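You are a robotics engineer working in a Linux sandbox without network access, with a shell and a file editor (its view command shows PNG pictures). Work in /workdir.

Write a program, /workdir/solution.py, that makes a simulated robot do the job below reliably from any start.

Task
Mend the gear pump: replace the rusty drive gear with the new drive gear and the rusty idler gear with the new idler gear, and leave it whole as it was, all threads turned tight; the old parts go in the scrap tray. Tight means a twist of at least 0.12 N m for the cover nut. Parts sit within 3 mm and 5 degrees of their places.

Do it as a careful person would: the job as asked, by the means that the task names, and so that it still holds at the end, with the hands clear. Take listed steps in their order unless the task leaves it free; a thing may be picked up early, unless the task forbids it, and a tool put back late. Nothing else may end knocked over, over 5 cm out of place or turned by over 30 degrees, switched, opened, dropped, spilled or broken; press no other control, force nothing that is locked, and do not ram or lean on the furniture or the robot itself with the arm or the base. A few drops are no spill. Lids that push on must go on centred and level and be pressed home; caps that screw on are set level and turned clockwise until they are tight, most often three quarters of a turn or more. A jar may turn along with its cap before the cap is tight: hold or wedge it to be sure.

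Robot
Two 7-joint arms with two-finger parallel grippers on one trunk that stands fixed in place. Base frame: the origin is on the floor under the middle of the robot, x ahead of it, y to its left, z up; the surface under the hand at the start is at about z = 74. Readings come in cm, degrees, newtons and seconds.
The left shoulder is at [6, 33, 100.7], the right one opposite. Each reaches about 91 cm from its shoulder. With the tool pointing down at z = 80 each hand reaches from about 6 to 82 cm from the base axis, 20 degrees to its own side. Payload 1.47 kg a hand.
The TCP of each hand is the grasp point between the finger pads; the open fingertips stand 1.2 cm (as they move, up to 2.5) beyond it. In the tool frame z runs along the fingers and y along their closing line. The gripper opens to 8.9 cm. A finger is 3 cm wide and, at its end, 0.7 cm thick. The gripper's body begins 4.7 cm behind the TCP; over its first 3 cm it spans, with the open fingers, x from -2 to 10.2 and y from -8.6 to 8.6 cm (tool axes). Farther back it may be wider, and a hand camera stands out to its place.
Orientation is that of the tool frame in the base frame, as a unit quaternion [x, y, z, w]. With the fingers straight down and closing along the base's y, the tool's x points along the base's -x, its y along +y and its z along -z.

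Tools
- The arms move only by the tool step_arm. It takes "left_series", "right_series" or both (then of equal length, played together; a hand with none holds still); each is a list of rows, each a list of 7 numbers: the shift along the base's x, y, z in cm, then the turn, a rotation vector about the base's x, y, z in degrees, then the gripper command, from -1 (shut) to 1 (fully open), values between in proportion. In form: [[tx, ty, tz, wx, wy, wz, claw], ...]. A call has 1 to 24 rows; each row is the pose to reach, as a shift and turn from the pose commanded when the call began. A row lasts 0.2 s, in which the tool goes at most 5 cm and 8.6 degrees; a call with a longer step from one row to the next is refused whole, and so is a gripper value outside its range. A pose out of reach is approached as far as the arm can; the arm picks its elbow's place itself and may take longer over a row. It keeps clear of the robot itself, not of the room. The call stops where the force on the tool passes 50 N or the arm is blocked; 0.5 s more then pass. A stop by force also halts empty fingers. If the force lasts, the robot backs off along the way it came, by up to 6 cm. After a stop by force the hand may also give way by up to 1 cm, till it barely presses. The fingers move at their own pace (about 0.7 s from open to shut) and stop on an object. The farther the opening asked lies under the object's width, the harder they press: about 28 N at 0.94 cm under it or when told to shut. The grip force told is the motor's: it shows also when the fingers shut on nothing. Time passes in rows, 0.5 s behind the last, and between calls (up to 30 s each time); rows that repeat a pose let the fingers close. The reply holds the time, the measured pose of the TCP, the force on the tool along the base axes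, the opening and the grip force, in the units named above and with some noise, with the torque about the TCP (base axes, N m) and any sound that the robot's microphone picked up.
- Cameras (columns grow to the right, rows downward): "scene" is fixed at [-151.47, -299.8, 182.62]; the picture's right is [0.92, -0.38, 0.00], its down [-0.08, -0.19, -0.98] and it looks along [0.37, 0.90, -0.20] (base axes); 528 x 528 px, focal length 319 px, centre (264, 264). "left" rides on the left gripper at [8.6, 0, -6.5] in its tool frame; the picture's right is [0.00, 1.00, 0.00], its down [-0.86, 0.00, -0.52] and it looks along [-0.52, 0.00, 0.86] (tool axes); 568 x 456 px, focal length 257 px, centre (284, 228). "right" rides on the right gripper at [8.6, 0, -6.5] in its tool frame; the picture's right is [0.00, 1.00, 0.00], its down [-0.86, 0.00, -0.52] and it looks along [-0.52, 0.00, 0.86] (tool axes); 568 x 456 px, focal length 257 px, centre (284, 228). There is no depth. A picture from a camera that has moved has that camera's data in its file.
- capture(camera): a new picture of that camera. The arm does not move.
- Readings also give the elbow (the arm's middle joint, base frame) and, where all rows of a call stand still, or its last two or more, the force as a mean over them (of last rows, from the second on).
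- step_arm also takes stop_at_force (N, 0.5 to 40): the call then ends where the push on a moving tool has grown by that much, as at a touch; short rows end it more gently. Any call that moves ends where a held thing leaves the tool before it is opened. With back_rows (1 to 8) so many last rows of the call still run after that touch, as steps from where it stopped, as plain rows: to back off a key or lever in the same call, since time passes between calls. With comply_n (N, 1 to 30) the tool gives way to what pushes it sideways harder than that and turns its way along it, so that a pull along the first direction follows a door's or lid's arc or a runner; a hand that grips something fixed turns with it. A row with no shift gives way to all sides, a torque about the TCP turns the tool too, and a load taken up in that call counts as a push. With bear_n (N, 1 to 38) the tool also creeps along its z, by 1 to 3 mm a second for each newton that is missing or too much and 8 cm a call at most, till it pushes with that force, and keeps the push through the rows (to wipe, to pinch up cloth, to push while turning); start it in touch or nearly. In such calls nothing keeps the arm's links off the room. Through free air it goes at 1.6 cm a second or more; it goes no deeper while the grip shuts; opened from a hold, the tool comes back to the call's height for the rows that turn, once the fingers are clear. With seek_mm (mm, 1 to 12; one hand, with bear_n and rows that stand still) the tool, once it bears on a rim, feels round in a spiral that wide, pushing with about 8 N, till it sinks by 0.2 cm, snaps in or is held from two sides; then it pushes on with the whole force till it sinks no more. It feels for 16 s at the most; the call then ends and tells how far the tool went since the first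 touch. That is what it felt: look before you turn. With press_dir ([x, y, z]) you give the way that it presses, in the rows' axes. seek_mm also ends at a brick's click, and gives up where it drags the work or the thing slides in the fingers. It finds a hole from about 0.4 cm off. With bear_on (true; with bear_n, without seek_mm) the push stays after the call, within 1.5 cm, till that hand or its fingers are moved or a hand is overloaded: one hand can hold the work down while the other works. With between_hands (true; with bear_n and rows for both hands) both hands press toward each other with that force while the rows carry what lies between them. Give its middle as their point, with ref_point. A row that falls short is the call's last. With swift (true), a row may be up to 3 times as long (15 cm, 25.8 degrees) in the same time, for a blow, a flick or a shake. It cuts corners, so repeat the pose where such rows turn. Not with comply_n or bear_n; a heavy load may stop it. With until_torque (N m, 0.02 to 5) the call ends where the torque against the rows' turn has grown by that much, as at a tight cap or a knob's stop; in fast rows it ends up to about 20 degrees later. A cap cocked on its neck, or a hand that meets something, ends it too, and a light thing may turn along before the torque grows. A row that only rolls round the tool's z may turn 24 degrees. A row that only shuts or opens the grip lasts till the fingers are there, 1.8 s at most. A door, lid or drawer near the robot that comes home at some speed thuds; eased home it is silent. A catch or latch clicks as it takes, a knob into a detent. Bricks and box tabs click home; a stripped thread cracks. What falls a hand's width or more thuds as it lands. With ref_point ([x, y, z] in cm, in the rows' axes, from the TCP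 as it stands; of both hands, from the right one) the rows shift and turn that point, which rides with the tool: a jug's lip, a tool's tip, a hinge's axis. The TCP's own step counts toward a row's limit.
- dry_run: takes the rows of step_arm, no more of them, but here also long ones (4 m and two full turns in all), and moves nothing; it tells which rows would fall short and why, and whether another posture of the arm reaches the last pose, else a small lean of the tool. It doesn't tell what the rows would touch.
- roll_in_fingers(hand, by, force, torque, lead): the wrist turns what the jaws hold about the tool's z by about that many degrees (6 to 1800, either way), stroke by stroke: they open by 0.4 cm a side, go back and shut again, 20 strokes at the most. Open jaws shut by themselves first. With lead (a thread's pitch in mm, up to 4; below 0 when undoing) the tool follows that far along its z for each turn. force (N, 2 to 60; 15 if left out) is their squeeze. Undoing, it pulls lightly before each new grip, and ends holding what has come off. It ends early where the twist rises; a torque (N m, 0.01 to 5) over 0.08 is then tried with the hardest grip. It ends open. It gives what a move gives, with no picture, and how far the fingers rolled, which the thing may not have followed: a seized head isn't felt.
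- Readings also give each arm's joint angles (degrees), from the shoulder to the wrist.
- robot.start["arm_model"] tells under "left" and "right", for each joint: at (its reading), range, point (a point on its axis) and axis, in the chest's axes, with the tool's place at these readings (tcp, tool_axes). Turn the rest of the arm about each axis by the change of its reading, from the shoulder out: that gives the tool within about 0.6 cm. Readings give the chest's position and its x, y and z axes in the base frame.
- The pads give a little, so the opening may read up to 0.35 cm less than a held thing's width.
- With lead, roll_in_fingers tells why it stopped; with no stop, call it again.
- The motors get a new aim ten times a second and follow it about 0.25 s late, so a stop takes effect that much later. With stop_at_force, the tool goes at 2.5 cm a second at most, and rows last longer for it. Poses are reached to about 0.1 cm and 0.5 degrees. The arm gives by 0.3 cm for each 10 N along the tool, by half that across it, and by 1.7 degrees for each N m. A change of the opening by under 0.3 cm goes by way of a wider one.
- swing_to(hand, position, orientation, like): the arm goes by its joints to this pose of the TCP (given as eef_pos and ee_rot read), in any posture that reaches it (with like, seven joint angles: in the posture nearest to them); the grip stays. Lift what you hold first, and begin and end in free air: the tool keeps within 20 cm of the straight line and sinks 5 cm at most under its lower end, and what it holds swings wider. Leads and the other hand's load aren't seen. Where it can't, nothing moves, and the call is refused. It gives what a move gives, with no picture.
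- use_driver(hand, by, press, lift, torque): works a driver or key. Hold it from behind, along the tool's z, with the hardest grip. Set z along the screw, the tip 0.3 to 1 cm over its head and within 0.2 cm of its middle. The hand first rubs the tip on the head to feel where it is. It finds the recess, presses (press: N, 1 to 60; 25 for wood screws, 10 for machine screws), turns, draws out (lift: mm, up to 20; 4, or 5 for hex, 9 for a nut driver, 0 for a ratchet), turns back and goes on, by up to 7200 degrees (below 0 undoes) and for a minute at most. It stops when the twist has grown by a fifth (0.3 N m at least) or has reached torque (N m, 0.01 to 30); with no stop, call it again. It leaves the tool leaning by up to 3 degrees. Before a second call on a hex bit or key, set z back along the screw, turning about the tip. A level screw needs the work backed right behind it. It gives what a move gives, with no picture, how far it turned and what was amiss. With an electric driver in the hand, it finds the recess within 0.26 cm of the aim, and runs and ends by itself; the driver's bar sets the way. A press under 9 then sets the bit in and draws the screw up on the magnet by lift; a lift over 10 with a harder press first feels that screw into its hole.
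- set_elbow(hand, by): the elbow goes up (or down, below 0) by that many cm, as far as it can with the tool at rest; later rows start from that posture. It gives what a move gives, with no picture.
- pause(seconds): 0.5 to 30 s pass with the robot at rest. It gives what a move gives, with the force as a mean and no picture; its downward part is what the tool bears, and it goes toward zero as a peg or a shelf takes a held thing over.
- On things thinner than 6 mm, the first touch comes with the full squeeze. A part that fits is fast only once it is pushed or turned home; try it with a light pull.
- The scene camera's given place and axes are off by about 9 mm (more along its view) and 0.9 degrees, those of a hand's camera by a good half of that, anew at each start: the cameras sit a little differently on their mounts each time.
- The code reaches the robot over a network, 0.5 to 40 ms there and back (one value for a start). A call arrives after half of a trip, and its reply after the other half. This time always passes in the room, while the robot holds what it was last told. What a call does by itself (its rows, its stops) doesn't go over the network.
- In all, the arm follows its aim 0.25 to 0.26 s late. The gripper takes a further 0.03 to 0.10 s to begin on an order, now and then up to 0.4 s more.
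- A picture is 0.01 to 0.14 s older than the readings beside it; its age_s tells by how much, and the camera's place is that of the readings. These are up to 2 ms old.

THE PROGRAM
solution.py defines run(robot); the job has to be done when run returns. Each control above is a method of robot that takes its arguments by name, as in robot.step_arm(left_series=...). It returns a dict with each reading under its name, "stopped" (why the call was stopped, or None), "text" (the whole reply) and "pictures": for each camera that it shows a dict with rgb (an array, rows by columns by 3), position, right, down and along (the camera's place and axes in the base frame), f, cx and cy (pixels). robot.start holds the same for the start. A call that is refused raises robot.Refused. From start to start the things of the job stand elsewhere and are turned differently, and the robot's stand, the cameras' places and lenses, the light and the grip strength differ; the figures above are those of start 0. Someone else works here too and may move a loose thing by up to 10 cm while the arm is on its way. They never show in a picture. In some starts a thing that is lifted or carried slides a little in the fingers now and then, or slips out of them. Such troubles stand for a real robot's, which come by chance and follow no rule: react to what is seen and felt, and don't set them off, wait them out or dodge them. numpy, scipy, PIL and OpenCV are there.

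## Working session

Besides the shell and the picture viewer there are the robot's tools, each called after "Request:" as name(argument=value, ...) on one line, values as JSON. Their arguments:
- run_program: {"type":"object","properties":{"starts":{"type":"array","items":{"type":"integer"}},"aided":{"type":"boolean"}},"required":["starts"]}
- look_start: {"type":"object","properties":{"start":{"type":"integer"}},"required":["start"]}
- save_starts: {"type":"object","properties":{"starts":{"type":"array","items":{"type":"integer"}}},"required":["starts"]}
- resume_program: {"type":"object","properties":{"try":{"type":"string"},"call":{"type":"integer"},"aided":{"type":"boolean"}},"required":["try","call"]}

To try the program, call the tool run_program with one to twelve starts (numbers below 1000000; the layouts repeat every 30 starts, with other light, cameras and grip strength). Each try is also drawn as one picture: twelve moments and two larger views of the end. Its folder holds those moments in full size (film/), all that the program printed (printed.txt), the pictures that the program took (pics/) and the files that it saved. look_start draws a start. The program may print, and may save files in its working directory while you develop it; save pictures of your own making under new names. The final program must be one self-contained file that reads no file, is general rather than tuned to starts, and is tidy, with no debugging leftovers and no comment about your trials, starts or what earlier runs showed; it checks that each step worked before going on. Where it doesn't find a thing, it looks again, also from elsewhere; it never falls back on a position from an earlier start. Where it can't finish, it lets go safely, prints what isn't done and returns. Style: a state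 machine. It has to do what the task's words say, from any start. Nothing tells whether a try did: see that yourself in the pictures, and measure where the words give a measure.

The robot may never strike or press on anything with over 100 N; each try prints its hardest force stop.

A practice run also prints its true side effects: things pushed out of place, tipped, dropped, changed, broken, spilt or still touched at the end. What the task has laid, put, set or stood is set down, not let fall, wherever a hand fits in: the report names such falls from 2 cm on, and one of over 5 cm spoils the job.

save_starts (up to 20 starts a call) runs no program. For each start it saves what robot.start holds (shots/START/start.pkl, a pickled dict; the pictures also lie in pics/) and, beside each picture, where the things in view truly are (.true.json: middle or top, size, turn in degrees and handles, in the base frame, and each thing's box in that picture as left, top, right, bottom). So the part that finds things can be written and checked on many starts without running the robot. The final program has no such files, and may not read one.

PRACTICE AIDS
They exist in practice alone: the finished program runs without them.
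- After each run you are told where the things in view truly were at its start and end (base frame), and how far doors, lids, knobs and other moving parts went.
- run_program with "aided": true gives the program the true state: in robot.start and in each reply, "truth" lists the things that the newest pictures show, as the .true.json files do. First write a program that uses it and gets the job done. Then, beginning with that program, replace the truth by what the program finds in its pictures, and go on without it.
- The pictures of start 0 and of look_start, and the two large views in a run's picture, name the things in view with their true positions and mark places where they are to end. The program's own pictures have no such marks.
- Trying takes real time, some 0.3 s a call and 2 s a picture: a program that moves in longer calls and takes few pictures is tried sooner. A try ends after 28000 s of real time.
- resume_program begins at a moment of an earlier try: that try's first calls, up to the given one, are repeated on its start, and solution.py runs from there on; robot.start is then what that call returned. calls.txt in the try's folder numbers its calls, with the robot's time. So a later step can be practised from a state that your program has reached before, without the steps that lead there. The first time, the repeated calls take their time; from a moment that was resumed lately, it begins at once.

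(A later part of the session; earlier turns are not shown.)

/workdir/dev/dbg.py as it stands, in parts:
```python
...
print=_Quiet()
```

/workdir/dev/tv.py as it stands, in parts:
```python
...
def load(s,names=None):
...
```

```bash
cd /workdir/dev; cat p4_hand.py dbg.py tv.py; cat ../solution.py | tail -80
```

```text
# ------------------------------------------------------------------- motion

DOWN = np.diag([-1.0, 1.0, -1.0])
FULL_OPENING = 8.9
ARM_LENGTH, WRIST_BACK, WRIST_ASIDE = 64.8, 24.7, 7.6


class Trouble(Exception):
    """A step did not work out; the state machine looks again and decides what to do."""


def leaning(toward, angle):
    """The rotation vector that points the fingers so many degrees toward a level direction."""
    return np.cross(unit([toward[0], toward[1], 0.0]), Z) * angle


def backed(tool, distance):
    return shifted(tool, -distance * tool[:3, 2])


@lru_cache(maxsize=None)
def hand_points(opening):
    """Points all over the fingers, the gripper's body, its camera and the wrist, in the tool's frame."""
    shares = np.array([0.25, 0.5, 0.75, 1.0])[:, None, None, None]
    fingers = [(block[:, None] * shares + block[None] * (1 - shares)).reshape(-1, 3) for block in finger_blocks(opening)]
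    span = 6.3 + 0.26 * opening
    body = np.mgrid[-2:2:3j, -span:span:11j, -7.7:-4.7:2j].reshape(3, -1).T
    camera = np.mgrid[3:10.4:6j, -2.6:2.6:4j, -10:-4.7:3j].reshape(3, -1).T
    wrist = np.array([(x, y, z) for x, y in circle(5.3, corners=16) for z in np.arange(-9, -27, -2.5)])
    points = np.vstack([*fingers, body, camera, wrist])
    return points[np.unique(np.round(points / 0.45), axis=0, return_index=True)[1]]


class Hand:
    """One arm with its gripper and camera.

    Its twist is the roll of the tool from the middle of the wrist's range, where the camera
    points away from the shoulder.
    """

    def __init__(self, robot, side, readings):
        self.robot, self.side, self.readings = robot, side, readings
        self.sign = 1 if side == "left" else -1
        self.shoulder = np.array([6.0, 33.0 * self.sign, 0.0]) + readings["chest position"]
        self.mount = Mount()
        self.aim, self.asked, self.settled = self.tool, self.opening, True
        self.part = None

    def read(self, name):
        return np.array(self.readings[f"{self.side}_{name}"], float)

    @property
    def tool(self):
        return pose(self.read("eef_pos"), Rotation.from_quat(self.read("ee_rot")).as_matrix())

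    @property
    def opening(self):
        return float(self.read("opening"))

    @property
    def force(self):
        """The force on the tool, as a mean where the last call gave one."""
        return self.read("mean force" if f"{self.side}_mean force" in self.readings else "contact_force")

    def note(self, reply):
        self.readings.update(reply)

    def rest(self):
        if not self.settled:
            self.note(self.robot.pause(seconds=0.5))
            self.settled = True

    def look(self):
        self.rest()
        return View(self.robot.capture(camera=self.side)["pictures"][self.side], self.mount, self.opening)

    def posed(self, place, twist, lean=(0, 0, 0)):
        """The tool at a place with a twist, leaning from straight down by a level rotation vector."""
        return pose(place, rot(lean) @ rot(Z * (heading(place - self.shoulder) + 180 + twist)) @ DOWN)

    def twist_and_lean(self, tool):
        lean = swing(-Z, tool[:3, 2])
        yaw = heading((lean.T @ tool[:3, :3] @ DOWN)[:, 0])
        return wrap(yaw - 180 - heading(tool[:3, 3] - self.shoulder)), rotvec(lean)

    def spare_reach(self, tool):
        """How much farther the arm could stretch at this pose."""
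        axis, out = tool[:3, 2], tool[:3, 3] - WRIST_BACK * tool[:3, 2] - self.shoulder
        return ARM_LENGTH - np.linalg.norm(out - WRIST_ASIDE * unit(out - (out @ axis) * axis))

    def path(self, *stations):
        """Poses a row apart along straight lines between stations, with the wrist within its range."""
        poses = []
        for start, goal in zip(stations, stations[1:]):
            (twist0, lean0), (twist1, lean1) = self.twist_and_lean(start), self.twist_and_lean(goal)
            if np.linalg.norm(rotvec(goal @ inv(start))) < 20:
                twist1 = twist0 + wrap(twist1 - twist0)
            shift = goal[:3, 3] - start[:3, 3]
            for count in range(1, 200):
                leg = [self.posed(start[:3, 3] + shift * f, twist0 + (twist1 - twist0) * f, lean0 + (lean1 - lean0) * f)
                       for f in np.arange(count + 1) / count]
                if np.linalg.norm(shift) / count < 4.5 and abs(twist1 - twist0) / count < 30 and all(
                        np.linalg.norm(rotvec(b @ inv(a))) < 8 for a, b in zip(leg, leg[1:])):
                    break
            poses += leg[1:]
        return poses

    def rows(self, poses, openings=None):
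        rows, turn = [], np.zeros(3)
        for p, opening in zip(poses, openings or [self.asked] * len(poses)):
            short = rotvec(p @ inv(self.aim))
            turn = min(short, short - 360 * unit(short), key=lambda t: np.linalg.norm(t - turn))
            claw = np.clip(2 * opening / FULL_OPENING - 1, -1, 1)
            rows.append([float(v) for v in (*(p[:3, 3] - self.aim[:3, 3]), *turn, claw)])
        return rows

    def miss(self, goal):
        return np.linalg.norm(goal[:3, 3] - self.tool[:3, 3]), np.linalg.norm(rotvec(goal @ inv(self.tool)))

    def send(self, poses, openings=None, **options):
        """Play up to 24 poses as rows; returns why the call was stopped, or None."""
        reply = self.robot.step_arm(**{f"{self.side}_series": self.rows(poses, openings)}, **options)
        self.note(reply)
        self.asked = openings[-1] if openings else self.asked
        off, askew = self.miss(poses[-1])
        astray = reply["stopped"] or off > 0.7 or askew > 3 or "bear_n" in options
        self.aim = self.tool if astray else poses[-1]
        self.settled = len(poses) > 2 and all(np.allclose(p, poses[-1]) for p in poses[-3:]) and not astray
        return reply["stopped"]

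    def can_follow(self, poses):
        sparse = poses[::-1][::1 + len(poses) // 24][::-1]
        return "every row is in reach" in self.robot.dry_run(**{f"{self.side}_series": self.rows(sparse)})

    def move(self, *stations, opening=None, settle=False):
        """Go along straight lines through free air."""
        self.asked = self.asked if opening is None else opening
        poses = self.path(self.aim, *stations) + [stations[-1]] * (2 * settle)
        while poses:
            batch, poses = poses[:24], poses[24:]
            stopped = self.send(batch)
            off, askew = self.miss(batch[-1])
            if stopped or off > 0.9 or askew > 4:
                raise Trouble(f"the {self.side} hand fell {off:.1f} cm and {askew:.0f} degrees short ({stopped})")

    def trim(self, goal, within=0.04):
        """Correct what little lies between the tool and a pose."""
        for _ in range(4):
            self.rest()
            off, askew = self.miss(goal)
            if off < within and askew < 0.4:
                break
            self.aim = self.tool
            self.move(goal, settle=True)

    def untangle(self, goal):
        """Go to a pose high in free air by the joints, into the plain elbow-up posture."""
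        like = [-self.sign * heading(goal[:3, 3] - self.shoulder), 15, 0, 100, 0, 70,
                self.sign * self.twist_and_lean(goal)[0]]
        try:
            self.note(self.robot.swing_to(hand=self.side, position=goal[:3, 3].tolist(), like=[float(j) for j in like],
                                          orientation=Rotation.from_matrix(goal[:3, :3]).as_quat().tolist()))
            self.settled = False
            self.rest()
            self.aim = self.tool
        except self.robot.Refused:
            self.move(goal)

    def feel(self, shift, force, pace=0.15):
        """Go slowly by a shift, pace cm a row; returns whether something was touched on the way."""
        start, count = self.aim, int(np.ceil(np.linalg.norm(shift) / pace))
        poses = [shifted(start, np.multiply(shift, k / count)) for k in range(1, count + 1)]
        return any(self.send(poses[k:k + 24], stop_at_force=force) for k in range(0, count, 24))

    def set_fingers(self, opening):
        self.send([self.aim] * 3, [opening] * 3)

import pickle as _pk, time as _tm
_T0=_tm.time()
def _save(hand,name,r):
    d={'pic':r['pictures'][hand.side],'cam':hand.side,'opening':hand.opening,'truth':r.get('truth'),'last':{k:v for k,v in hand.readings.items() if k not in('pictures','text')},'mount':hand.mount.error}
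    _pk.dump(d,open(name+'.pkl','wb'))
def shot(hand,name):
    hand.rest(); r=hand.robot.capture(camera=hand.side); _save(hand,name,r); return r
def brief(h,tag=''):
    l=h.readings; y,ln=h.twist_and_lean(h.tool)
    print(f"{tag} t{l['time']} rt{_tm.time()-_T0:.0f} {h.side[0]} {h.tool[:3,3]} tw {y:.1f} lean {ln[:2].round(1)} F {h.force} T {h.read('wrist_torque')} op {h.opening} {h.read('gripper_force')} j {h.read('joint angles').round().astype(int)}", (l['stopped'] or '')[:40])

class _Quiet:
    def __init__(s): s.f=open('log.txt','w')
    def __call__(s,*a): s.f.write(' '.join(map(str,a))+'\n'); s.f.flush()
print=_Quiet()
import pickle,glob,os,json,time,sys
D=os.path.dirname(os.path.abspath(__file__))
for f in ['p0_head.py','p1_models.py','p2_vision.py','p3_find.py']:
    if os.path.exists(D+'/'+f): exec(compile(open(D+'/'+f).read(),f,'exec'))
np.set_printoptions(suppress=True,precision=3,linewidth=160)
def lv(f,mount):
    s=pickle.load(open(f,'rb'))
    v=View(s['pic'],mount,s['opening'] if 'opening' in s else s['last'][s['cam']+'_opening']); v.name=f.split('/')[-1][:-4]; v.truth=s.get('truth'); v.hand=s['cam']
    return v
def draw(v,items=(),sc=2,crop=None,mask=True,text=''):
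    im=cv2.resize(v.rgb[:,:,::-1],None,fx=sc,fy=sc,interpolation=cv2.INTER_CUBIC)
    if mask:
        cs,_=cv2.findContours(cv2.resize(v.open_sky,None,fx=sc,fy=sc,interpolation=cv2.INTER_NEAREST),cv2.RETR_LIST,cv2.CHAIN_APPROX_NONE)
        cv2.drawContours(im,cs,-1,(255,0,255),1)
    c=None
    for m,P in items:
        _,uv,n=v.outline(m,P)
        if not len(uv): continue
        off,q=v.nearest_edges(uv,n,2.0)
        c=(uv.min(0)+uv.max(0))/2
        for p,o,qq in zip(uv,off,q):
            cv2.circle(im,tuple(np.round((p+0.5)*sc-0.5).astype(int).clip(-9999,9999).tolist()),1,(0,255,0) if qq>0.3 and abs(o)<1 else (0,0,255),-1)
    if crop and c is not None: im=cv2.getRectSubPix(im,(int(crop*sc),int(crop*sc)),tuple(map(float,c.clip(0,[567,455])*sc)))
    cv2.putText(im,getattr(v,'name','')+' '+text,(5,18),0,0.6,(0,255,255),2)
    return im
def sheet(ims,cols,out='/workdir/v/a.png'):
    H=max(i.shape[0] for i in ims);W=max(i.shape[1] for i in ims)
    ims=[cv2.copyMakeBorder(i,0,H-i.shape[0],0,W-i.shape[1],0) for i in ims]
    while len(ims)%cols: ims.append(ims[0]*0)
    cv2.imwrite(out,np.vstack([np.hstack(ims[i:i+cols]) for i in range(0,len(ims),cols)]))
def pv(P): return np.r_[P[:3,3],rotvec(P)]
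def load(s,names=None):
    cal=pickle.load(open(D+'/cal.pkl','rb')); M={}
    for side in 'LR':
        M[side]=Mount(); M[side].error=cal[s,side]; M[side].known=True
    V={}
    for f in sorted(glob.glob(f'{D}/../runs/008_start{s}/*[0-9].pkl')):
        n=f.split('/')[-1][:-4]
        if names and n not in names: continue
        V[n]=lv(f,M[pickle.load(open(f,'rb'))['cam'][0].upper()])
    st=pickle.load(open(f'{D}/../runs/008_start{s}/start.pkl','rb'))
    for side in ('left','right'):
        v=View(st['pictures'][side],M[side[0].upper()],8.9); v.name='s'+side[0].upper(); V[v.name]=v
    T=pickle.load(open(f'{D}/../runs/008_start{s}/truth.pkl','rb'))
    return V,T
def ortho(v,frame,xr,yr,ppc=30):
    xs=np.arange(xr[0],xr[1],1/ppc); ys=np.arange(yr[0],yr[1],1/ppc)
    g=np.stack([*np.meshgrid(xs,ys,indexing='ij'),np.zeros((len(xs),len(ys)))],-1)
    im=sample(v.rgb[:,:,::-1].copy(),v.project(apply(frame,g))).copy()
    for x in range(int(np.ceil(xr[0])),int(xr[1])+1):
        for y in range(int(np.ceil(yr[0])),int(yr[1])+1):
            cv2.circle(im,(int((y-yr[0])*ppc),int((x-xr[0])*ppc)),2 if x%5==0 and y%5==0 else 1,(255,0,0) if x and y else (0,255,255),-1)
    return im
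        self.note(reply)
        self.asked = openings[-1] if openings else self.asked
        off, askew = self.miss(poses[-1])
        astray = reply["stopped"] or off > 0.7 or askew > 3 or "bear_n" in options
        self.aim = self.tool if astray else poses[-1]
        self.settled = len(poses) > 2 and all(np.allclose(p, poses[-1]) for p in poses[-3:]) and not astray
        return reply["stopped"]

    def can_follow(self, poses):
        sparse = poses[::-1][::1 + len(poses) // 24][::-1]
        return "every row is in reach" in self.robot.dry_run(**{f"{self.side}_series": self.rows(sparse)})

    def move(self, *stations, opening=None, settle=False):
        """Go along straight lines through free air."""
        self.asked = self.asked if opening is None else opening
        poses = self.path(self.aim, *stations) + [stations[-1]] * (2 * settle)
        while poses:
            batch, poses = poses[:24], poses[24:]
            stopped = self.send(batch)
            off, askew = self.miss(batch[-1])
            if stopped or off > 0.9 or askew > 4:
                raise Trouble(f"the {self.side} hand fell {off:.1f} cm and {askew:.0f} degrees short ({stopped})")

    def trim(self, goal, within=0.04):
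        """Correct what little lies between the tool and a pose."""
        for _ in range(4):
            self.rest()
            off, askew = self.miss(goal)
            if off < within and askew < 0.4:
                break
            self.aim = self.tool
            self.move(goal, settle=True)

    def untangle(self, goal):
        """Go to a pose high in free air by the joints, into the plain elbow-up posture."""
        like = [-self.sign * heading(goal[:3, 3] - self.shoulder), 15, 0, 100, 0, 70,
                self.sign * self.twist_and_lean(goal)[0]]
        try:
            self.note(self.robot.swing_to(hand=self.side, position=goal[:3, 3].tolist(), like=[float(j) for j in like],
                                          orientation=Rotation.from_matrix(goal[:3, :3]).as_quat().tolist()))
            self.settled = False
            self.rest()
            self.aim = self.tool
        except self.robot.Refused:
            self.move(goal)

    def feel(self, shift, force, pace=0.15):
        """Go slowly by a shift, pace cm a row; returns whether something was touched on the way."""
        start, count = self.aim, int(np.ceil(np.linalg.norm(shift) / pace))
        poses = [shifted(start, np.multiply(shift, k / count)) for k in range(1, count + 1)]
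        return any(self.send(poses[k:k + 24], stop_at_force=force) for k in range(0, count, 24))

    def set_fingers(self, opening):
        self.send([self.aim] * 3, [opening] * 3)

import pickle as _pk, time as _tm
_T0=_tm.time()
def _save(hand,name,r):
    d={'pic':r['pictures'][hand.side],'cam':hand.side,'opening':hand.opening,'truth':r.get('truth'),'last':{k:v for k,v in hand.readings.items() if k not in('pictures','text')},'mount':hand.mount.error}
    _pk.dump(d,open(name+'.pkl','wb'))
def shot(hand,name):
    hand.rest(); r=hand.robot.capture(camera=hand.side); _save(hand,name,r); return r
def brief(h,tag=''):
    l=h.readings; y,ln=h.twist_and_lean(h.tool)
    print(f"{tag} t{l['time']} rt{_tm.time()-_T0:.0f} {h.side[0]} {h.tool[:3,3]} tw {y:.1f} lean {ln[:2].round(1)} F {h.force} T {h.read('wrist_torque')} op {h.opening} {h.read('gripper_force')} j {h.read('joint angles').round().astype(int)}", (l['stopped'] or '')[:40])

class _Quiet:
    def __init__(s): s.f=open('log.txt','w')
    def __call__(s,*a): s.f.write(' '.join(map(str,a))+'\n'); s.f.flush()
print=_Quiet()
def run(robot):
    rd=dict(robot.start); L=Hand(robot,'left',rd); R=Hand(robot,'right',rd)
    p=np.array([48,-18,92.])
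    R.untangle(R.posed(p,0)); brief(R,'untangle')
    L.untangle(L.posed(np.array([48,14,100.]),0)); brief(L,'untangle')
    L.move(pose([48,8,100],rot(leaning([0,-1,0],62))@rot(Z*270)@DOWN)); brief(L)
    for i,y in enumerate((-180,-90,-270,-135)):
        g=pose(p,rot(Z*y)@DOWN); R.move(g,opening=[8.9,8.9,1.4,1.4][i]); brief(R,'moved'); R.rest(); brief(R,'rest'); R.trim(g); brief(R,'trim')
        shot(L,f'l{i}'); shot(R,f'r{i}')
    print(R.can_follow(R.path(R.aim,pose([90,-10,90],DOWN))),R.can_follow(R.path(R.aim,R.posed(np.array([60,-30,90.]),-100))))
```

```bash
cd /workdir; ls; ls runs runs/006_start0 dev; cat runs/006_start0/log.txt 2>/dev/null | cut -c1-220 | head -120; cat runs/006_start0/printed.txt | head -80 | cut -c1-250
```

```text
dev
pics
runs
shots
solution.py
start0
t_list.py
t_mont.py
t_mont2.py
v
dev:
a1.py
a2.py
a3.py
ba.py
cal.pkl
dbg.py
e1.py
e2.py
e3.py
e4.py
e5.py
e6.py
geo.py
k1.pkl
k18.pkl
k23.pkl
k27.pkl
k28.pkl
k37.pkl
k70.pkl
k8.pkl
lib0.py
mont.py
ortho.py
p0_head.py
p1_models.py
p2_vision.py
p3_find.py
p4_hand.py
t1.py
t2.py
t3.py
t4.py
t5.py
t6.py
tv.py

runs:
003_start0
004_start0
005_start0
006_start0
007_start1
007_start10
008_start1
008_start18
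008_start23
008_start27
008_start28
008_start37
008_start70
008_start8
009_start27
010_start0

runs/006_start0:
c0.pkl
c1.pkl
c2.pkl
c3.pkl
calls.txt
d0.pkl
d1.pkl
d2.pkl
e0.pkl
e1.pkl
e2.pkl
e3.pkl
e4.pkl
e5.pkl
e6.pkl
e7.pkl
film
film.png
i0.pkl
i1.pkl
i2.pkl
nut0_0.pkl
nut0_5.pkl
nut0_6.pkl
nut0_held.pkl
nut0_off.pkl
nut0_put.pkl
nut1_0.pkl
nut1_5.pkl
nut1_6.pkl
nut1_held.pkl
nut1_off.pkl
nut1_put.pkl
o0.pkl
o1.pkl
o2.pkl
o3.pkl
p0.pkl
p1.pkl
p2.pkl
p3.pkl
p4.pkl
p5.pkl
p6.pkl
pics
printed.txt
solution.py
 shut t 6.4 [50.94, -2.25, 85.69] err [-0.06  0.05 -0.06] [-0.5 -0.1  0.1] F [1.0, 0.3, -0.1] T [0.03, 0.02, 0.01] op 1.66 28.1 j7 -150.4 stop None left_mean force: [0.17, -0.06, -0.03] | right_mean force: [-0.01, 0.08, 0.21]
stroke0 t 9.5 [50.96, -2.23, 85.82] err [-0.04  0.07  0.07] [  0.   -0.5 -59.7] F [-0.2, 1.1, 1.5] T [-0.03, 0.04, 0.0] op 1.66 28.2 j7 126.4 stop None 
   T cover nut [51.0, 9.3, 83.7] -90.0 0
   T cover nut [51.0, -2.3, 83.8] -150.0 0
 shut t 16.1 [51.01, -2.31, 85.87] err [ 0.01 -0.01 -0.  ] [0.3 0.  0. ] F [-0.4, -1.2, 0.7] T [0.1, -0.02, 0.0] op 1.66 27.3 j7 -149.5 stop None left_mean force: [-0.68, -0.18, 0.14] | right_mean force: [-0.18, 0.27, -0.11]
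stroke1 t 19.2 [51.04, -2.28, 85.99] err [0.04 0.02 0.11] [ -0.1   0.4 -59.7] F [-0.1, 0.6, -0.5] T [-0.01, -0.03, 0.02] op 1.66 28.0 j7 126.8 stop None 
 shut t 25.6 [51.05, -2.28, 85.95] err [ 0.05  0.02 -0.05] [ 0.  -0.3 -0.3] F [-0.5, 1.4, 0.4] T [0.06, 0.01, 0.02] op 1.67 27.6 j7 -150.4 stop None left_mean force: [-0.15, 0.27, -0.07] | right_mean force: [-0.18, -0.08, 0.06]
stroke2 t 28.7 [51.03, -2.34, 86.07] err [ 0.03 -0.04  0.07] [  0.2   0.1 -59.8] F [0.3, 0.6, 0.1] T [0.02, -0.03, 0.01] op 1.67 27.1 j7 126.7 stop None 
 shut t 35.1 [50.95, -2.26, 86.09] err [-0.05  0.04 -0.03] [-0.2 -0.3 -0.1] F [-1.4, 1.3, -0.4] T [0.06, 0.0, 0.03] op 1.67 27.9 j7 -150.0 stop None left_mean force: [-0.34, 0.91, 0.4] | right_mean force: [0.13, -0.01, -0.14]
stroke3 t 38.2 [50.96, -2.28, 86.2] err [-0.04  0.02  0.08] [  0.5  -0.2 -59.7] F [-1.9, 2.3, 0.1] T [0.04, 0.03, 0.02] op 1.67 28.1 j7 126.8 stop None 
 shut t 44.6 [50.95, -2.26, 86.22] err [-0.05  0.04 -0.03] [-0.3 -0.2  0. ] F [-0.8, -0.4, -0.9] T [0.02, -0.01, 0.02] op 1.66 28.5 j7 -150.1 stop None left_mean force: [0.04, -0.24, 0.03] | right_mean force: [0.39, -0.12, 0.1]
stroke4 t 47.7 [50.94, -2.22, 86.33] err [-0.06  0.08  0.08] [  0.2  -0.6 -59.9] F [-2.8, 4.8, -0.6] T [0.03, -0.03, 0.0] op 1.66 28.2 j7 126.7 stop None 
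 shut t 54.9 [50.92, -2.3, 86.4] err [-0.08  0.    0.03] [0.2 0.  0.2] F [0.4, 0.5, -0.5] T [0.01, -0.03, 0.01] op 1.71 28.4 j7 -149.4 stop None left_mean force: [0.14, -0.29, -0.07] | right_mean force: [0.21, -0.03, -0.08]
stroke5 t 58.1 [50.97, -2.24, 86.53] err [-0.03  0.06  0.16] [  0.    0.1 -59.7] F [1.1, 3.5, -1.0] T [-0.01, 0.06, 0.0] op 1.71 28.2 j7 127.0 stop None 
   T cover nut [51.0, 9.3, 83.7] -90.0 0
   T cover nut [51.0, -2.3, 84.4] -90.0 0
 shut t 64.5 [51.05, -2.29, 86.61] err [0.05 0.01 0.11] [0.  0.1 0.2] F [0.4, -1.0, 1.7] T [0.04, 0.03, -0.02] op 1.71 28.2 j7 -149.6 stop None left_mean force: [0.19, -0.25, 0.75] | right_mean force: [0.04, 0.02, 0.18]
stroke6 t 67.6 [51.01, -2.3, 86.73] err [0.01 0.   0.23] [ -0.2  -0.4 -60. ] F [0.0, 0.6, -0.3] T [-0.01, -0.01, 0.04] op 1.71 27.9 j7 126.6 stop None 
  pull t 68.8 [51.01, -2.3, 86.73] err [0.01 0.   0.23] [ -0.2  -0.2 -60.1] F [1.1, -0.5, -4.6] T [-0.03, 0.0, 0.03] op 1.71 27.8 j7 126.5 stop None left_mean force: [1.33, -0.3, -4.84] | right_mean force: [-0.01, -0.03, 0.04]
   T cover nut [51.0, 9.3, 83.7] -90.0 0
   T cover nut [51.0, -2.3, 84.6] -150.0 0
 shut t 75.9 [50.97, -2.29, 86.57] err [-0.03  0.01 -0.06] [ 0.3 -0.1  0. ] F [-0.3, 2.3, -0.5] T [0.01, 0.0, -0.01] op 1.7 27.7 j7 -149.8 stop None left_mean force: [-0.1, 0.79, -0.15] | right_mean force: [0.21, -0.33, -0.01]
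stroke7 t 79.0 [50.99, -2.3, 86.77] err [-0.01  0.    0.14] [  0.2   0.1 -59.7] F [0.0, -0.9, -0.4] T [0.0, 0.03, 0.0] op 1.7 27.9 j7 127.0 stop None 
  pull t 80.1 [50.98, -2.33, 86.94] err [-0.02 -0.03  0.31] [  0.1   0.2 -60. ] F [-0.6, 0.1, 0.3] T [0.03, -0.03, -0.02] op 1.7 27.9 j7 126.9 stop None left_mean force: [0.02, 0.01, -0.05] | right_mean force: [-0.15, 0.04, -0.48]
   T cover nut [51.0, 9.3, 83.7] -90.0 0
   T cover nut [51.0, -2.3, 84.9] 150.0 0
put t 88.5 [52.38, 22.04, 76.76] err [ 0.38  0.04 -0.74] [0.2 0.2 0. ] F [0.2, 0.9, 0.4] T [0.03, -0.04, -0.02] op 1.7 27.9 j7 -97.4 stop stopped in row 8 (left hand): the force on the tool changed by as much as was asked; the commanded pose now lies
   T cover nut [51.0, 9.3, 83.7] -90.0 0
   T cover nut [52.4, 22.1, 74.7] -60.0 0
 shut t 96.2 [50.97, 9.33, 85.76] err [-0.03  0.03  0.01] [ 0.1  0.  -0.2] F [-0.9, 1.6, -0.1] T [0.09, 0.02, 0.0] op 1.73 27.6 j7 -162.1 stop None left_mean force: [-0.24, 0.78, 0.4] | right_mean force: [-0.2, 0.17, 0.05]
stroke0 t 99.3 [51.0, 9.36, 85.9] err [0.   0.06 0.15] [ -0.1   0.2 -60.1] F [2.1, 3.6, 1.7] T [-0.03, 0.03, 0.01] op 1.7 28.3 j7 110.8 stop None 
   T cover nut [51.0, 9.3, 83.8] -150.0 0
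   T cover nut [52.4, 22.1, 74.7] -60.0 0
 shut t 106.3 [50.96, 9.32, 85.83] err [-0.04  0.02 -0.05] [ 0.3 -0.2  0.2] F [-0.4, 0.3, 0.3] T [0.02, 0.0, 0.0] op 1.68 27.8 j7 -161.5 stop None left_mean force: [-0.36, 0.33, -0.03] | right_mean force: [0.04, -0.21, 0.28]
stroke1 t 109.4 [51.01, 9.33, 85.94] err [0.01 0.03 0.06] [  0.1   0.4 -59.7] F [0.5, 1.1, -0.6] T [-0.02, 0.03, -0.01] op 1.68 27.8 j7 111.2 stop None 
 shut t 115.8 [51.06, 9.32, 86.02] err [0.06 0.02 0.02] [ 0.1  0.3 -0.1] F [-0.5, 0.6, 0.3] T [0.02, -0.02, -0.01] op 1.65 27.8 j7 -162.2 stop None left_mean force: [-0.09, -0.26, 0.02] | right_mean force: [0.07, -0.17, 0.06]
stroke2 t 118.9 [51.03, 9.27, 86.16] err [ 0.03 -0.03  0.16] [ -0.2   0.  -59.8] F [3.2, -0.3, -1.8] T [-0.05, -0.12, 0.0] op 1.65 27.3 j7 111.4 stop None 
 shut t 125.3 [50.98, 9.31, 86.06] err [-0.02  0.01 -0.06] [ 0.1 -0.3  0.3] F [-0.7, -0.3, -0.2] T [0.01, 0.03, -0.06] op 1.67 28.7 j7 -161.4 stop None left_mean force: [-0.14, 0.64, 0.03] | right_mean force: [0.1, 0.26, 0.36]
stroke3 t 128.4 [50.99, 9.32, 86.18] err [-0.01  0.02  0.06] [  0.2  -0.2 -59.6] F [-0.3, 2.1, -0.8] T [0.0, 0.01, 0.02] op 1.67 27.7 j7 111.5 stop None 
 shut t 135.2 [51.02, 9.34, 86.28] err [0.02 0.04 0.03] [-0.3 -0.1  0.1] F [-0.6, 1.4, 0.0] T [0.02, -0.01, -0.06] op 1.71 28.3 j7 -161.7 stop None left_mean force: [-0.13, 0.6, 0.29] | right_mean force: [-0.07, -0.14, -0.04]
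stroke4 t 138.3 [51.01, 9.3, 86.39] err [0.01 0.   0.14] [  0.   -0.4 -60. ] F [-1.2, -1.8, 0.6] T [0.01, 0.05, 0.03] op 1.71 27.6 j7 111.2 stop None 
 shut t 144.7 [51.11, 9.34, 86.36] err [ 0.11  0.04 -0.02] [0.1 0.1 0.1] F [2.1, 2.0, 0.8] T [0.04, -0.01, 0.02] op 1.69 27.9 j7 -161.6 stop None left_mean force: [0.74, 0.63, 0.18] | right_mean force: [0.16, -0.09, -0.04]
stroke5 t 148.0 [51.05, 9.25, 86.48] err [ 0.05 -0.05  0.11] [ -0.2   0.  -59.7] F [3.4, 0.0, -1.7] T [-0.05, 0.03, 0.02] op 1.69 28.1 j7 111.4 stop None 
   T cover nut [51.0, 9.3, 84.4] -90.0 0
   T cover nut [52.4, 22.1, 74.7] -60.0 0
 shut t 155.0 [51.08, 9.33, 86.53] err [0.08 0.03 0.03] [-0.2  0.1 -0.3] F [1.8, -0.9, -0.4] T [0.01, -0.01, 0.03] op 1.73 27.6 j7 -162.2 stop None left_mean force: [0.88, -0.22, -0.15] | right_mean force: [0.23, -0.23, 0.34]
stroke6 t 158.1 [51.04, 9.28, 86.67] err [ 0.04 -0.02  0.17] [ -0.6  -0.5 -60. ] F [1.9, -2.9, 0.2] T [-0.09, -0.08, -0.01] op 1.66 27.5 j7 111.0 stop None 
  pull t 159.2 [51.05, 9.27, 86.67] err [ 0.05 -0.03  0.17] [ -0.5  -0.4 -60. ] F [3.2, -1.8, -3.7] T [-0.02, -0.13, 0.0] op 1.66 28.0 j7 111.1 stop None left_mean force: [3.52, -1.63, -3.75] | right_mean force: [0.15, 0.13, -0.58]
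   T cover nut [51.0, 9.3, 84.6] -150.0 0
   T cover nut [52.4, 22.1, 74.7] -60.0 0
 shut t 166.5 [51.02, 9.3, 86.68] err [0.02 0.   0.06] [ 0.2 -0.5  0.1] F [-0.4, 1.6, -0.3] T [0.01, -0.03, 0.03] op 1.72 27.8 j7 -160.5 stop None left_mean force: [-0.26, 0.33, -0.09] | right_mean force: [0.07, -0.08, 0.17]
stroke7 t 169.6 [50.98, 9.3, 86.72] err [-0.02  0.    0.09] [  0.2  -0.4 -59.9] F [-0.6, 0.2, 0.0] T [-0.03, -0.02, 0.02] op 1.65 27.7 j7 111.5 stop None 
  pull t 170.7 [50.97, 9.32, 86.95] err [-0.03  0.02  0.33] [  0.2  -0.4 -60.1] F [0.7, 0.8, 0.2] T [0.0, 0.0, -0.01] op 1.65 28.2 j7 111.4 stop None left_mean force: [-0.03, -0.02, 0.01] | right_mean force: [-0.14, -0.35, 0.16]
   T cover nut [51.0, 9.3, 84.8] 150.0 1
   T cover nut [52.4, 22.1, 74.7] -60.0 0
put t 178.6 [57.06, 22.18, 76.94] err [ 0.06  0.18 -0.56] [-0.1 -0.1  0. ] F [-0.1, 0.2, -0.1] T [0.0, 0.02, 0.0] op 1.65 27.6 j7 -102.3 stop stopped in row 8 (left hand): the force on the tool changed by as much as was asked; the commanded pose now 
   T cover nut [57.1, 22.2, 74.7] -60.0 0
   T cover nut [52.4, 22.1, 74.7] -60.0 0
cover grip t 185.8 [51.03, 3.51, 83.71] err [0.03 0.01 0.01] [0.1 0.2 0.1] F [-1.4, 1.2, 1.0] T [-0.11, -0.03, 0.03] op 5.61 27.7 j7 -75.1 stop None left_mean force: [-0.19, -0.16, 0.29] | right_mean force: [0.06, -0.06, 0.22]
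lift t 188.3 [51.08, 3.41, 88.76] err [ 0.08 -0.09  5.06] [0.2 0.2 0.1] F [-0.4, -0.5, -2.4] T [0.01, -0.01, 0.0] op 5.61 27.7 j7 -71.7 stop None 
   T wear plate [51.0, 3.5, 80.9] -90.0 0
   T pump cover [51.1, 3.4, 87.4] -90.0 0
   T cover nut [57.1, 22.2, 74.7] -60.0 0
   T cover nut [52.4, 22.1, 74.7] -60.0 0
put t 194.4 [38.19, 22.01, 76.45] err [ 0.19  0.01 -0.65] [ 0.   0.  -0.2] F [-0.4, 0.3, -2.2] T [0.0, 0.0, 0.0] op 5.61 28.1 j7 -82.5 stop stopped in row 6 (left hand): the force on the tool changed by as much as was asked; the commanded pose now li
   T pump cover [38.2, 22.0, 75.0] -90.0 0
   T cover nut [57.1, 22.2, 74.7] -60.0 0
   T cover nut [52.4, 22.1, 74.7] -60.0 0
plate grip t 208.0 [50.97, 3.52, 82.87] err [-0.03  0.02  0.02] [-0.1  0.1  0.4] F [1.3, -1.4, 0.3] T [0.03, 0.05, 0.0] op 5.58 27.5 j7 -31.0 stop None left_mean force: [0.18, 0.06, 0.18] | right_mean force: [-0.03, 0.03, -0.13]
lift t 210.9 [51.18, 3.49, 88.91] err [ 0.18 -0.01  6.06] [-0.2  0.   0.4] F [-0.1, 0.8, -4.2] T [-0.04, 0.02, 0.04] op 5.58 27.6 j7 -34.4 stop None 
   T wear plate [51.2, 3.5, 87.0] -90.0 0
   T pump cover [38.2, 22.0, 75.0] -90.0 0
   T cover nut [57.1, 22.2, 74.7] -60.0 0
   T cover nut [52.4, 22.1, 74.7] -60.0 0
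   T rusty drive gear [51.0, 5.3, 80.3] -90.0 0
   T rusty idler gear [51.0, 1.7, 79.0] -75.0 0
put t 216.3 [38.12, 5.14, 76.34] err [ 0.12  0.14 -0.71] [ 0.2 -0.  -0.2] F [-0.3, 0.3, -1.9] T [-0.05, -0.01, -0.02] op 5.58 27.7 j7 -18.7 stop stopped in row 7 (left hand): the force on the tool changed by as much as was asked; the commanded pose n
   T wear plate [38.1, 5.1, 74.4] -90.0 0
gear grip t 230.2 [51.01, 5.3, 84.57] err [0.01 0.   0.07] [-0.1  0.1 -0.3] F [1.5, 0.0, 0.4] T [-0.01, -0.01, -0.01] op 1.39 27.9 j7 -33.6 stop None left_mean force: [0.23, -0.18, -0.14] | right_mean force: [0.05, 0.04, -0.02]
lift t 233.2 [50.94, 5.16, 90.58] err [-0.06 -0.14  6.08] [ 0.1 -0.1 -0.2] F [1.2, 0.3, -2.8] T [-0.03, 0.01, 0.03] op 1.39 28.4 j7 -37.1 stop None 
```

View /workdir/start0/pics/000_left.png

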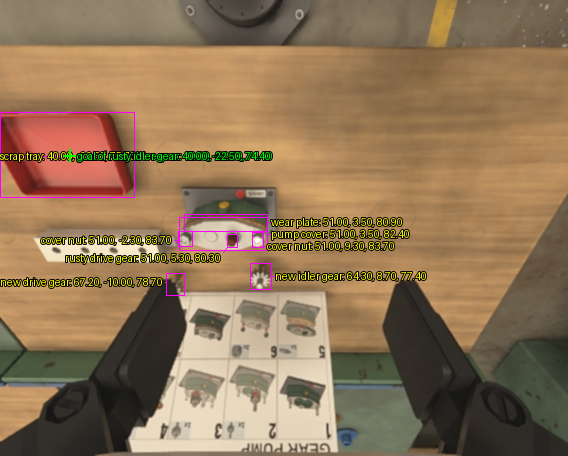

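```bash
cd /workdir; sed -n '/^def run/,$p' runs/008_start1/solution.py | cut -c1-220; echo ------; cat dev/t5.py | head -60; echo -----; cat dev/t6.py | head -40; echo ----; grep -i -h "roll" runs/00[45]_start0/printed.txt runs/00[45]_start0/calls.txt | cut -c1-330 | head -12; head -5 runs/010_start0/calls.txt | cut -c1-200
```

```text
def run(robot):
    rd=dict(robot.start); L=Hand(robot,'left',rd); R=Hand(robot,'right',rd)
    T={t['name']:t for t in robot.start['truth']}
    _pk.dump(robot.start,open('start.pkl','wb'))
    P=np.array([*T['pump cover']['centre'][:2],74.0])
    def go(h,p,y,lean=(0,0,0),name=None):
        try: h.move(pose(p,attitude(y*h.sign,lean)))
        except Exception as e: print('!!',name,repr(e)[:300])
        brief(h,name or '')
        if name:
            r=shot(h,name)
            for t in r['truth']: T.setdefault(t['name'],t)
    go(R,[42,-48,105],40)
    go(L,P+[0,0,19],10,name='L0')
    go(L,P+[0,0,19],95,name='L1')
    go(L,P+[0,0,19],180,name='L2')
    go(L,P+[0,0,19],255,name='L3')
    go(L,P+[0,-8,17],150,leaning([0,1,0],20),'L4')
    go(L,P+[-9,0,17],30,leaning([1,0,0],25),'L5')
    def views(h,g,nm):
        c=np.array(g['centre']); sh=np.array([6,33*h.sign,0]); d=flat_distance(c,sh)
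        a=np.clip((d-66)*2.5,0,28); ln=leaning(c-sh,a)
        for i,y in enumerate([20,100] if a>0 or c[0]>P[0]+5 else [20,100,180]):
            At=attitude(y*h.sign,ln); go(h,np.r_[c[:2],78]-At[:,2]*11,y,ln,f'{nm}{i}')
    far=[]
    for nm in ('drive','idler'):
        g=T.get(f'new {nm} gear')
        if g is None: continue
        if g['tilt']>5 or (g['centre'][1]<0 and flat_distance(g['centre'],[6,33])>66): far.append((g,nm))
        else: views(L,g,nm)
    go(L,[42,48,105],40)
    Q=P+[0,-1,0]; sh=np.array([6,-33,0]); d=flat_distance(Q,sh); Q=Q+unit(np.r_[(sh-Q)[:2],0])*max(0,d-66)
    go(R,Q+[0,-14,22],15,name='R0')
    go(R,Q+[0,0,19],15,name='R1')
    go(R,Q+[0,0,19],95,name='R2')
    go(R,Q+[0,0,19],170,name='R3')
    go(R,P+[-8,-10,17],30,leaning([1,1,0],25),'R4')
    for g,nm in far: views(R,g,nm)
    _pk.dump(T,open('truth.pkl','wb'))
------
from tv import *
ims=[]
for s in [1,37,70,18,23,28,27,8]:
    V,T=load(s); c=np.r_[T['pump cover']['centre'][:2],74]; t=time.time()
    l=T['leaflet']; Rz=rot(Z*(l['yaw']+90))
    tr={'tray':(T['scrap tray']['centre'],T['scrap tray']['yaw']+90),'rack':(c+[7,-26,0],0),'leaflet':(np.r_[l['centre'][:2],74]-Rz[:,0]*19.3/2,l['yaw']+90)}
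    W=[V[n] for n in ('sL','sR','L0','R0')]; K={'pump':pose(c)}; out=[]
    for n in tr:
        P,sc=find_fixture(n,W,c+([22,0,0] if n=='leaflet' else [0,-5,0]),36); K[n]=P
        out.append(n+' %4.1f %4.0f %.2f'%(flat_distance(P[:3,3],tr[n][0]),wrap(heading(P[:3,1])-90-tr[n][1]),sc))
    print(s,' | '.join(out),round(time.time()-t),flush=True)
    known=[(MODELS[n],P) for n,P in K.items()]
    W=[V[n] for n in ('sL','sR','L0','L1','L2','L3','R0','R1','R2','R3')]
    S=strangers(W,known,74); print('   ',[(p[:2].tolist(),round(float(w),2)) for p,w in S],[(T[k]['centre'],T[k]['tilt']) for k in T if 'new' in k])
    pickle.dump((K,S),open(f'k{s}.pkl','wb'))
    ims.append(draw(V['R0'],known,0.9))
sheet(ims,4)
-----
from tv import *
ims=[]
for s in [1,37,70,18,23,28,27,8]:
    V,T=load(s); K,_=pickle.load(open(f'k{s}.pkl','rb'))
    known=[(MODELS[n],P) for n,P in K.items()]
    W=[V[n] for n in ('sL','sR','L0','L1','L2','L3','R0','R1','R2','R3')]
    S=strangers(W,known,74); print(s,[(p[:2].tolist(),round(float(w),2)) for p,w in S])
    for kind in ('drive','idler'):
        g=T[f'new {kind} gear']; print('  true',kind,g['centre'],g['tilt'],g['yaw'])
        p=min((p for p,w in S),key=lambda p:flat_distance(p,g['centre']))
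        U=[v for n,v in V.items() if n.startswith(kind)]
        t=time.time(); R=find_gear(U,p,2.0,known)
        for k2,(P,sc,ev) in R.items():
            off=(GEAR_TOP[k2]-GEAR_FOOT)/2
            print('     ',k2,apply(P,[0,0,off]),'tilt %.0f az %.0f'%(angle_between(P[:3,2],Z),heading(P[:3,2])),'ph %.1f'%(wrap(heading(P[:3,0])-g['yaw'],30)),'%.2f %.0f'%(sc,ev),round(time.time()-t,1))
            if k2==kind: ims+=[draw(v,[(MODELS[k2],P)],1.5,crop=170,text=f'{s} {sc:.2f}') for v in U[:2]]
sheet(ims,8)
----
roll t 107.7 [50.98, -2.23, 85.94] err [-0.02  0.07  0.34] [ -1.4   1.7 179.7] F [0.5, -0.7, -0.8] T [0.01, 0.01, 0.04] op 2.94 0.0 j7 117.0 stop None left_mean force: [0.09, -0.2, -0.17] | right_mean force: [0.02, -0.07, 0.06] | fingers rolled: -720.0 | strokes: 5
roll t 166.5 [50.94, -2.28, 86.21] err [-0.06  0.02  0.61] [ -2.3   2.  179.3] F [-0.6, -0.1, 0.3] T [0.0, 0.01, 0.0] op 2.94 0.0 j7 120.3 stop None left_mean force: [0.13, -0.06, -0.01] | right_mean force: [0.08, 0.24, -0.04] | fingers rolled: -720.0 | strokes: 5
roll t 226.7 [50.94, -2.26, 86.49] err [-0.06  0.04  0.89] [ -2.5   2.  179.5] F [0.4, 0.6, 0.0] T [0.0, 0.0, -0.01] op 3.06 0.1 j7 120.6 stop None left_mean force: [-0.04, 0.14, 0.27] | right_mean force: [0.01, 0.14, 0.25] | fingers rolled: -720.0 | strokes: 5
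roll t 243.7 [50.8, -2.2, 87.08] err [-0.2   0.1   1.48] [   1.5   -3.  -120.1] F [-0.2, -0.4, 0.3] T [-0.02, 0.0, -0.01] op 1.67 28.0 j7 175.6 stop it has come off its thread and is still held fingers rolled: -240.0 | strokes: 2 | stopped: it has come off its thread and is still held
53 107.7 s roll_in_fingers
55 166.5 s roll_in_fingers
57 226.7 s roll_in_fingers
59 243.7 s roll_in_fingers
1 3.5 s swing_to
2 4.5 s pause
3 7.9 s swing_to
4 8.9 s pause
5 12.8 s step_arm
```

```bash
cd /workdir; python3 - <<'E'
import json,glob,pickle
for s in range(30):
    T={}
    for f in glob.glob(f'shots/{s}/pics/*.true.json')+glob.glob(f'shots/{s}/*.true.json'):
        d=json.load(open(f))
        for t in (d if isinstance(d,list) else d.get('things',d)):
            T[t['name']]=t
    if s==0: print(T['new drive gear']); print(list(T))
    def p(n):
        t=T.get(n); 
        if not t: return '-'
        m=t.get('middle') or t.get('top'); return '(%.0f,%.0f,%.1f)'%tuple(m)
    print(s,'cover',p('pump cover'),'drive',p('new drive gear'),'idler',p('new idler gear'),'tray',p('scrap tray'))
E
grep -n "stopped in\|leaves\|left the" -r runs/*/printed.txt runs/*/log.txt | cut -c1-400 | head -5; python3 -c "
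import pickle;d=pickle.load(open('/workdir/runs/010_start0/l0.pkl','rb'));print(d['last'])"
```

```text
{'name': 'new drive gear', 'centre': [67.2, -10.0, 78.7], 'size': [4.1, 4.1, 9.5], 'yaw': 68.0, 'tilt': 0, 'foot_top_z': [74.0, 83.5], 'box': [166, 273, 184, 295]}
['new drive gear', 'new idler gear', 'wear plate', 'pump cover', 'cover nut', 'rusty drive gear', 'scrap', 'scrap tray']
runs/005_start0/printed.txt:16:  touch t 20.4 [44.93, 25.08, 75.24] err [-0.07  0.08 -2.26] [0.  0.  0.1] F [1.0, 0.0, 0.0] T [0.04, 0.01, -0.02] op 8.89 0.2 j7 -176.1 stop stopped in row 18 (left hand): the force on the tool changed by as much as was asked; the commanded pose now lies on the row's line, as far along as the tool got stopped in row 18 (left hand): the force on the tool changed by a
runs/005_start0/printed.txt:19:  touch t 25.5 [44.98, 25.0, 76.11] err [-0.02  0.   -1.39] [0. 0. 0.] F [0.1, -0.4, -0.2] T [-0.02, 0.03, -0.03] op 5.97 0.1 j7 -174.8 stop stopped in row 11 (left hand): the force on the tool changed by as much as was asked; the commanded pose now lies on the row's line, as far along as the tool got stopped in row 11 (left hand): the force on the tool changed by as
runs/005_start0/printed.txt:22:  touch t 30.1 [44.95, 24.95, 76.42] err [-0.05 -0.05 -1.08] [0.  0.  0.1] F [0.6, 0.9, 0.4] T [-0.03, 0.02, 0.02] op 4.0 0.1 j7 -174.2 stop stopped in row 9 (left hand): the force on the tool changed by as much as was asked; the commanded pose now lies on the row's line, as far along as the tool got stopped in row 9 (left hand): the force on the tool changed by as m
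runs/005_start0/printed.txt:25:  touch t 34.7 [45.01, 25.06, 76.5] err [ 0.01  0.06 -1.  ] [0.  0.  0.1] F [-0.3, 0.1, 0.1] T [0.03, -0.01, -0.01] op 2.01 0.0 j7 -174.2 stop stopped in row 9 (left hand): the force on the tool changed by as much as was asked; the commanded pose now lies on the row's line, as far along as the tool got stopped in row 9 (left hand): the force on the tool changed by as
runs/005_start0/printed.txt:28:  touch t 39.5 [44.9, 25.05, 76.52] err [-0.1   0.05 -0.98] [ 0.   0.  -0.5] F [0.0, -0.2, -1.1] T [0.01, -0.02, 0.02] op 1.19 0.0 j7 -174.5 stop stopped in row 10 (left hand): the force on the tool changed by as much as was asked; the commanded pose now lies on the row's line, as far along as the tool got stopped in row 10 (left hand): the force on the tool changed 
{'stopped': None, 'time': 17.1, 'left_eef_pos': [48.1, 8.03, 100.12], 'left_ee_rot': [0.607, 0.605, -0.365, 0.365], 'left_contact_force': [0.3, -0.8, 0.4], 'left_mean force': [-0.15, 0.12, -0.22], 'left_wrist_torque': [-0.04, 0.0, 0.0], 'left_opening': 8.89, 'left_gripper_force': 0.1, 'left_joint angles': [26.3, -2.0, -18.0, 129.9, 71.0, 66.9, 57.9], 'left_elbow': [10.68, 32.86, 130.21], 'right_eef_pos': [48.0, -18.02, 92.03], 'right_ee_rot': [1.0, -0.002, 0.0, 0.002], 'right_contact_force': [0.8, 1.6, -0.2], 'right_mean force': [0.07, -0.21, 0.21], 'right_wrist_torque': [-0.04, 0.0, -0.03], 'right_opening': 8.86, 'right_gripper_force': 0.0, 'right_joint angles': [26.9, -1.3, -7.2, 126.5, -0.4, 54.9, 20.2], 'right_elbow': [10.09, -31.6, 130.11], 'chest position': [-0.01, -0.0, 100.69], 'chest axes': [[1.0, 0.0, 0.0], [0.0, 1.0, 0.0], [0.0, 0.0, 1.0]], 'truth': [{'name': 'new drive gear', 'centre': [67.2, -10.0, 78.7], 'size': [4.1, 4.1, 9.5], 'yaw': 68.0, 'tilt': 0, 'foot_top_z': [74.0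, 83.5]}, {'name': 'new idler gear', 'centre': [64.3, 8.7, 77.4], 'size': [4.1, 4.1, 6.8], 'yaw': -139.0, 'tilt': 0, 'foot_top_z': [74.0, 80.8]}, {'name': 'wear plate', 'centre': [51.0, 3.5, 80.9], 'size': [14.2, 5.6, 0.8], 'yaw': -90.0, 'tilt': 0, 'foot_top_z': [80.5, 81.3]}, {'name': 'pump cover', 'centre': [51.0, 3.5, 82.4], 'size': [14.2, 5.6, 2.1], 'yaw': -90.0, 'tilt': 0, 'foot_top_z': [81.3, 83.4]}, {'name': 'cover nut', 'centre': [51.0, 9.3, 83.7], 'size': [1.7, 2.0, 1.5], 'yaw': -90.0, 'tilt': 0, 'foot_top_z': [82.9, 84.4]}, {'name': 'cover nut', 'centre': [51.0, -2.3, 83.7], 'size': [1.7, 2.0, 1.5], 'yaw': -90.0, 'tilt': 0, 'foot_top_z': [82.9, 84.4]}, {'name': 'rusty drive gear', 'centre': [51.0, 5.3, 80.3], 'size': [4.1, 4.1, 9.5], 'yaw': -90.0, 'tilt': 0, 'foot_top_z': [75.6, 85.1]}, {'name': 'scrap', 'top': [40.0, -22.5, 74.4], 'size': [17.4, 12.4], 'yaw': -90.0}, {'name': 'scrap tray', 'centre': [40.0, -22.5, 75.7], 'size': [18.0, 13.0, 3.5], 'yaw': -90.0, 'tilt': 0, 'foot_top_z': [74.0, 77.5]}, {'name': 'leaflet', 'centre': [81.7, 2.3, 87.3], 'size': [42.0, 19.3, 26.5], 'yaw': -89.0, 'tilt': 0, 'foot_top_z': [74.0, 100.5]}]}Traceback (most recent call last):
  File "<stdin>", line 13, in <module>
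  File "<stdin>", line 12, in p
TypeError: 'NoneType' object is not iterable
```

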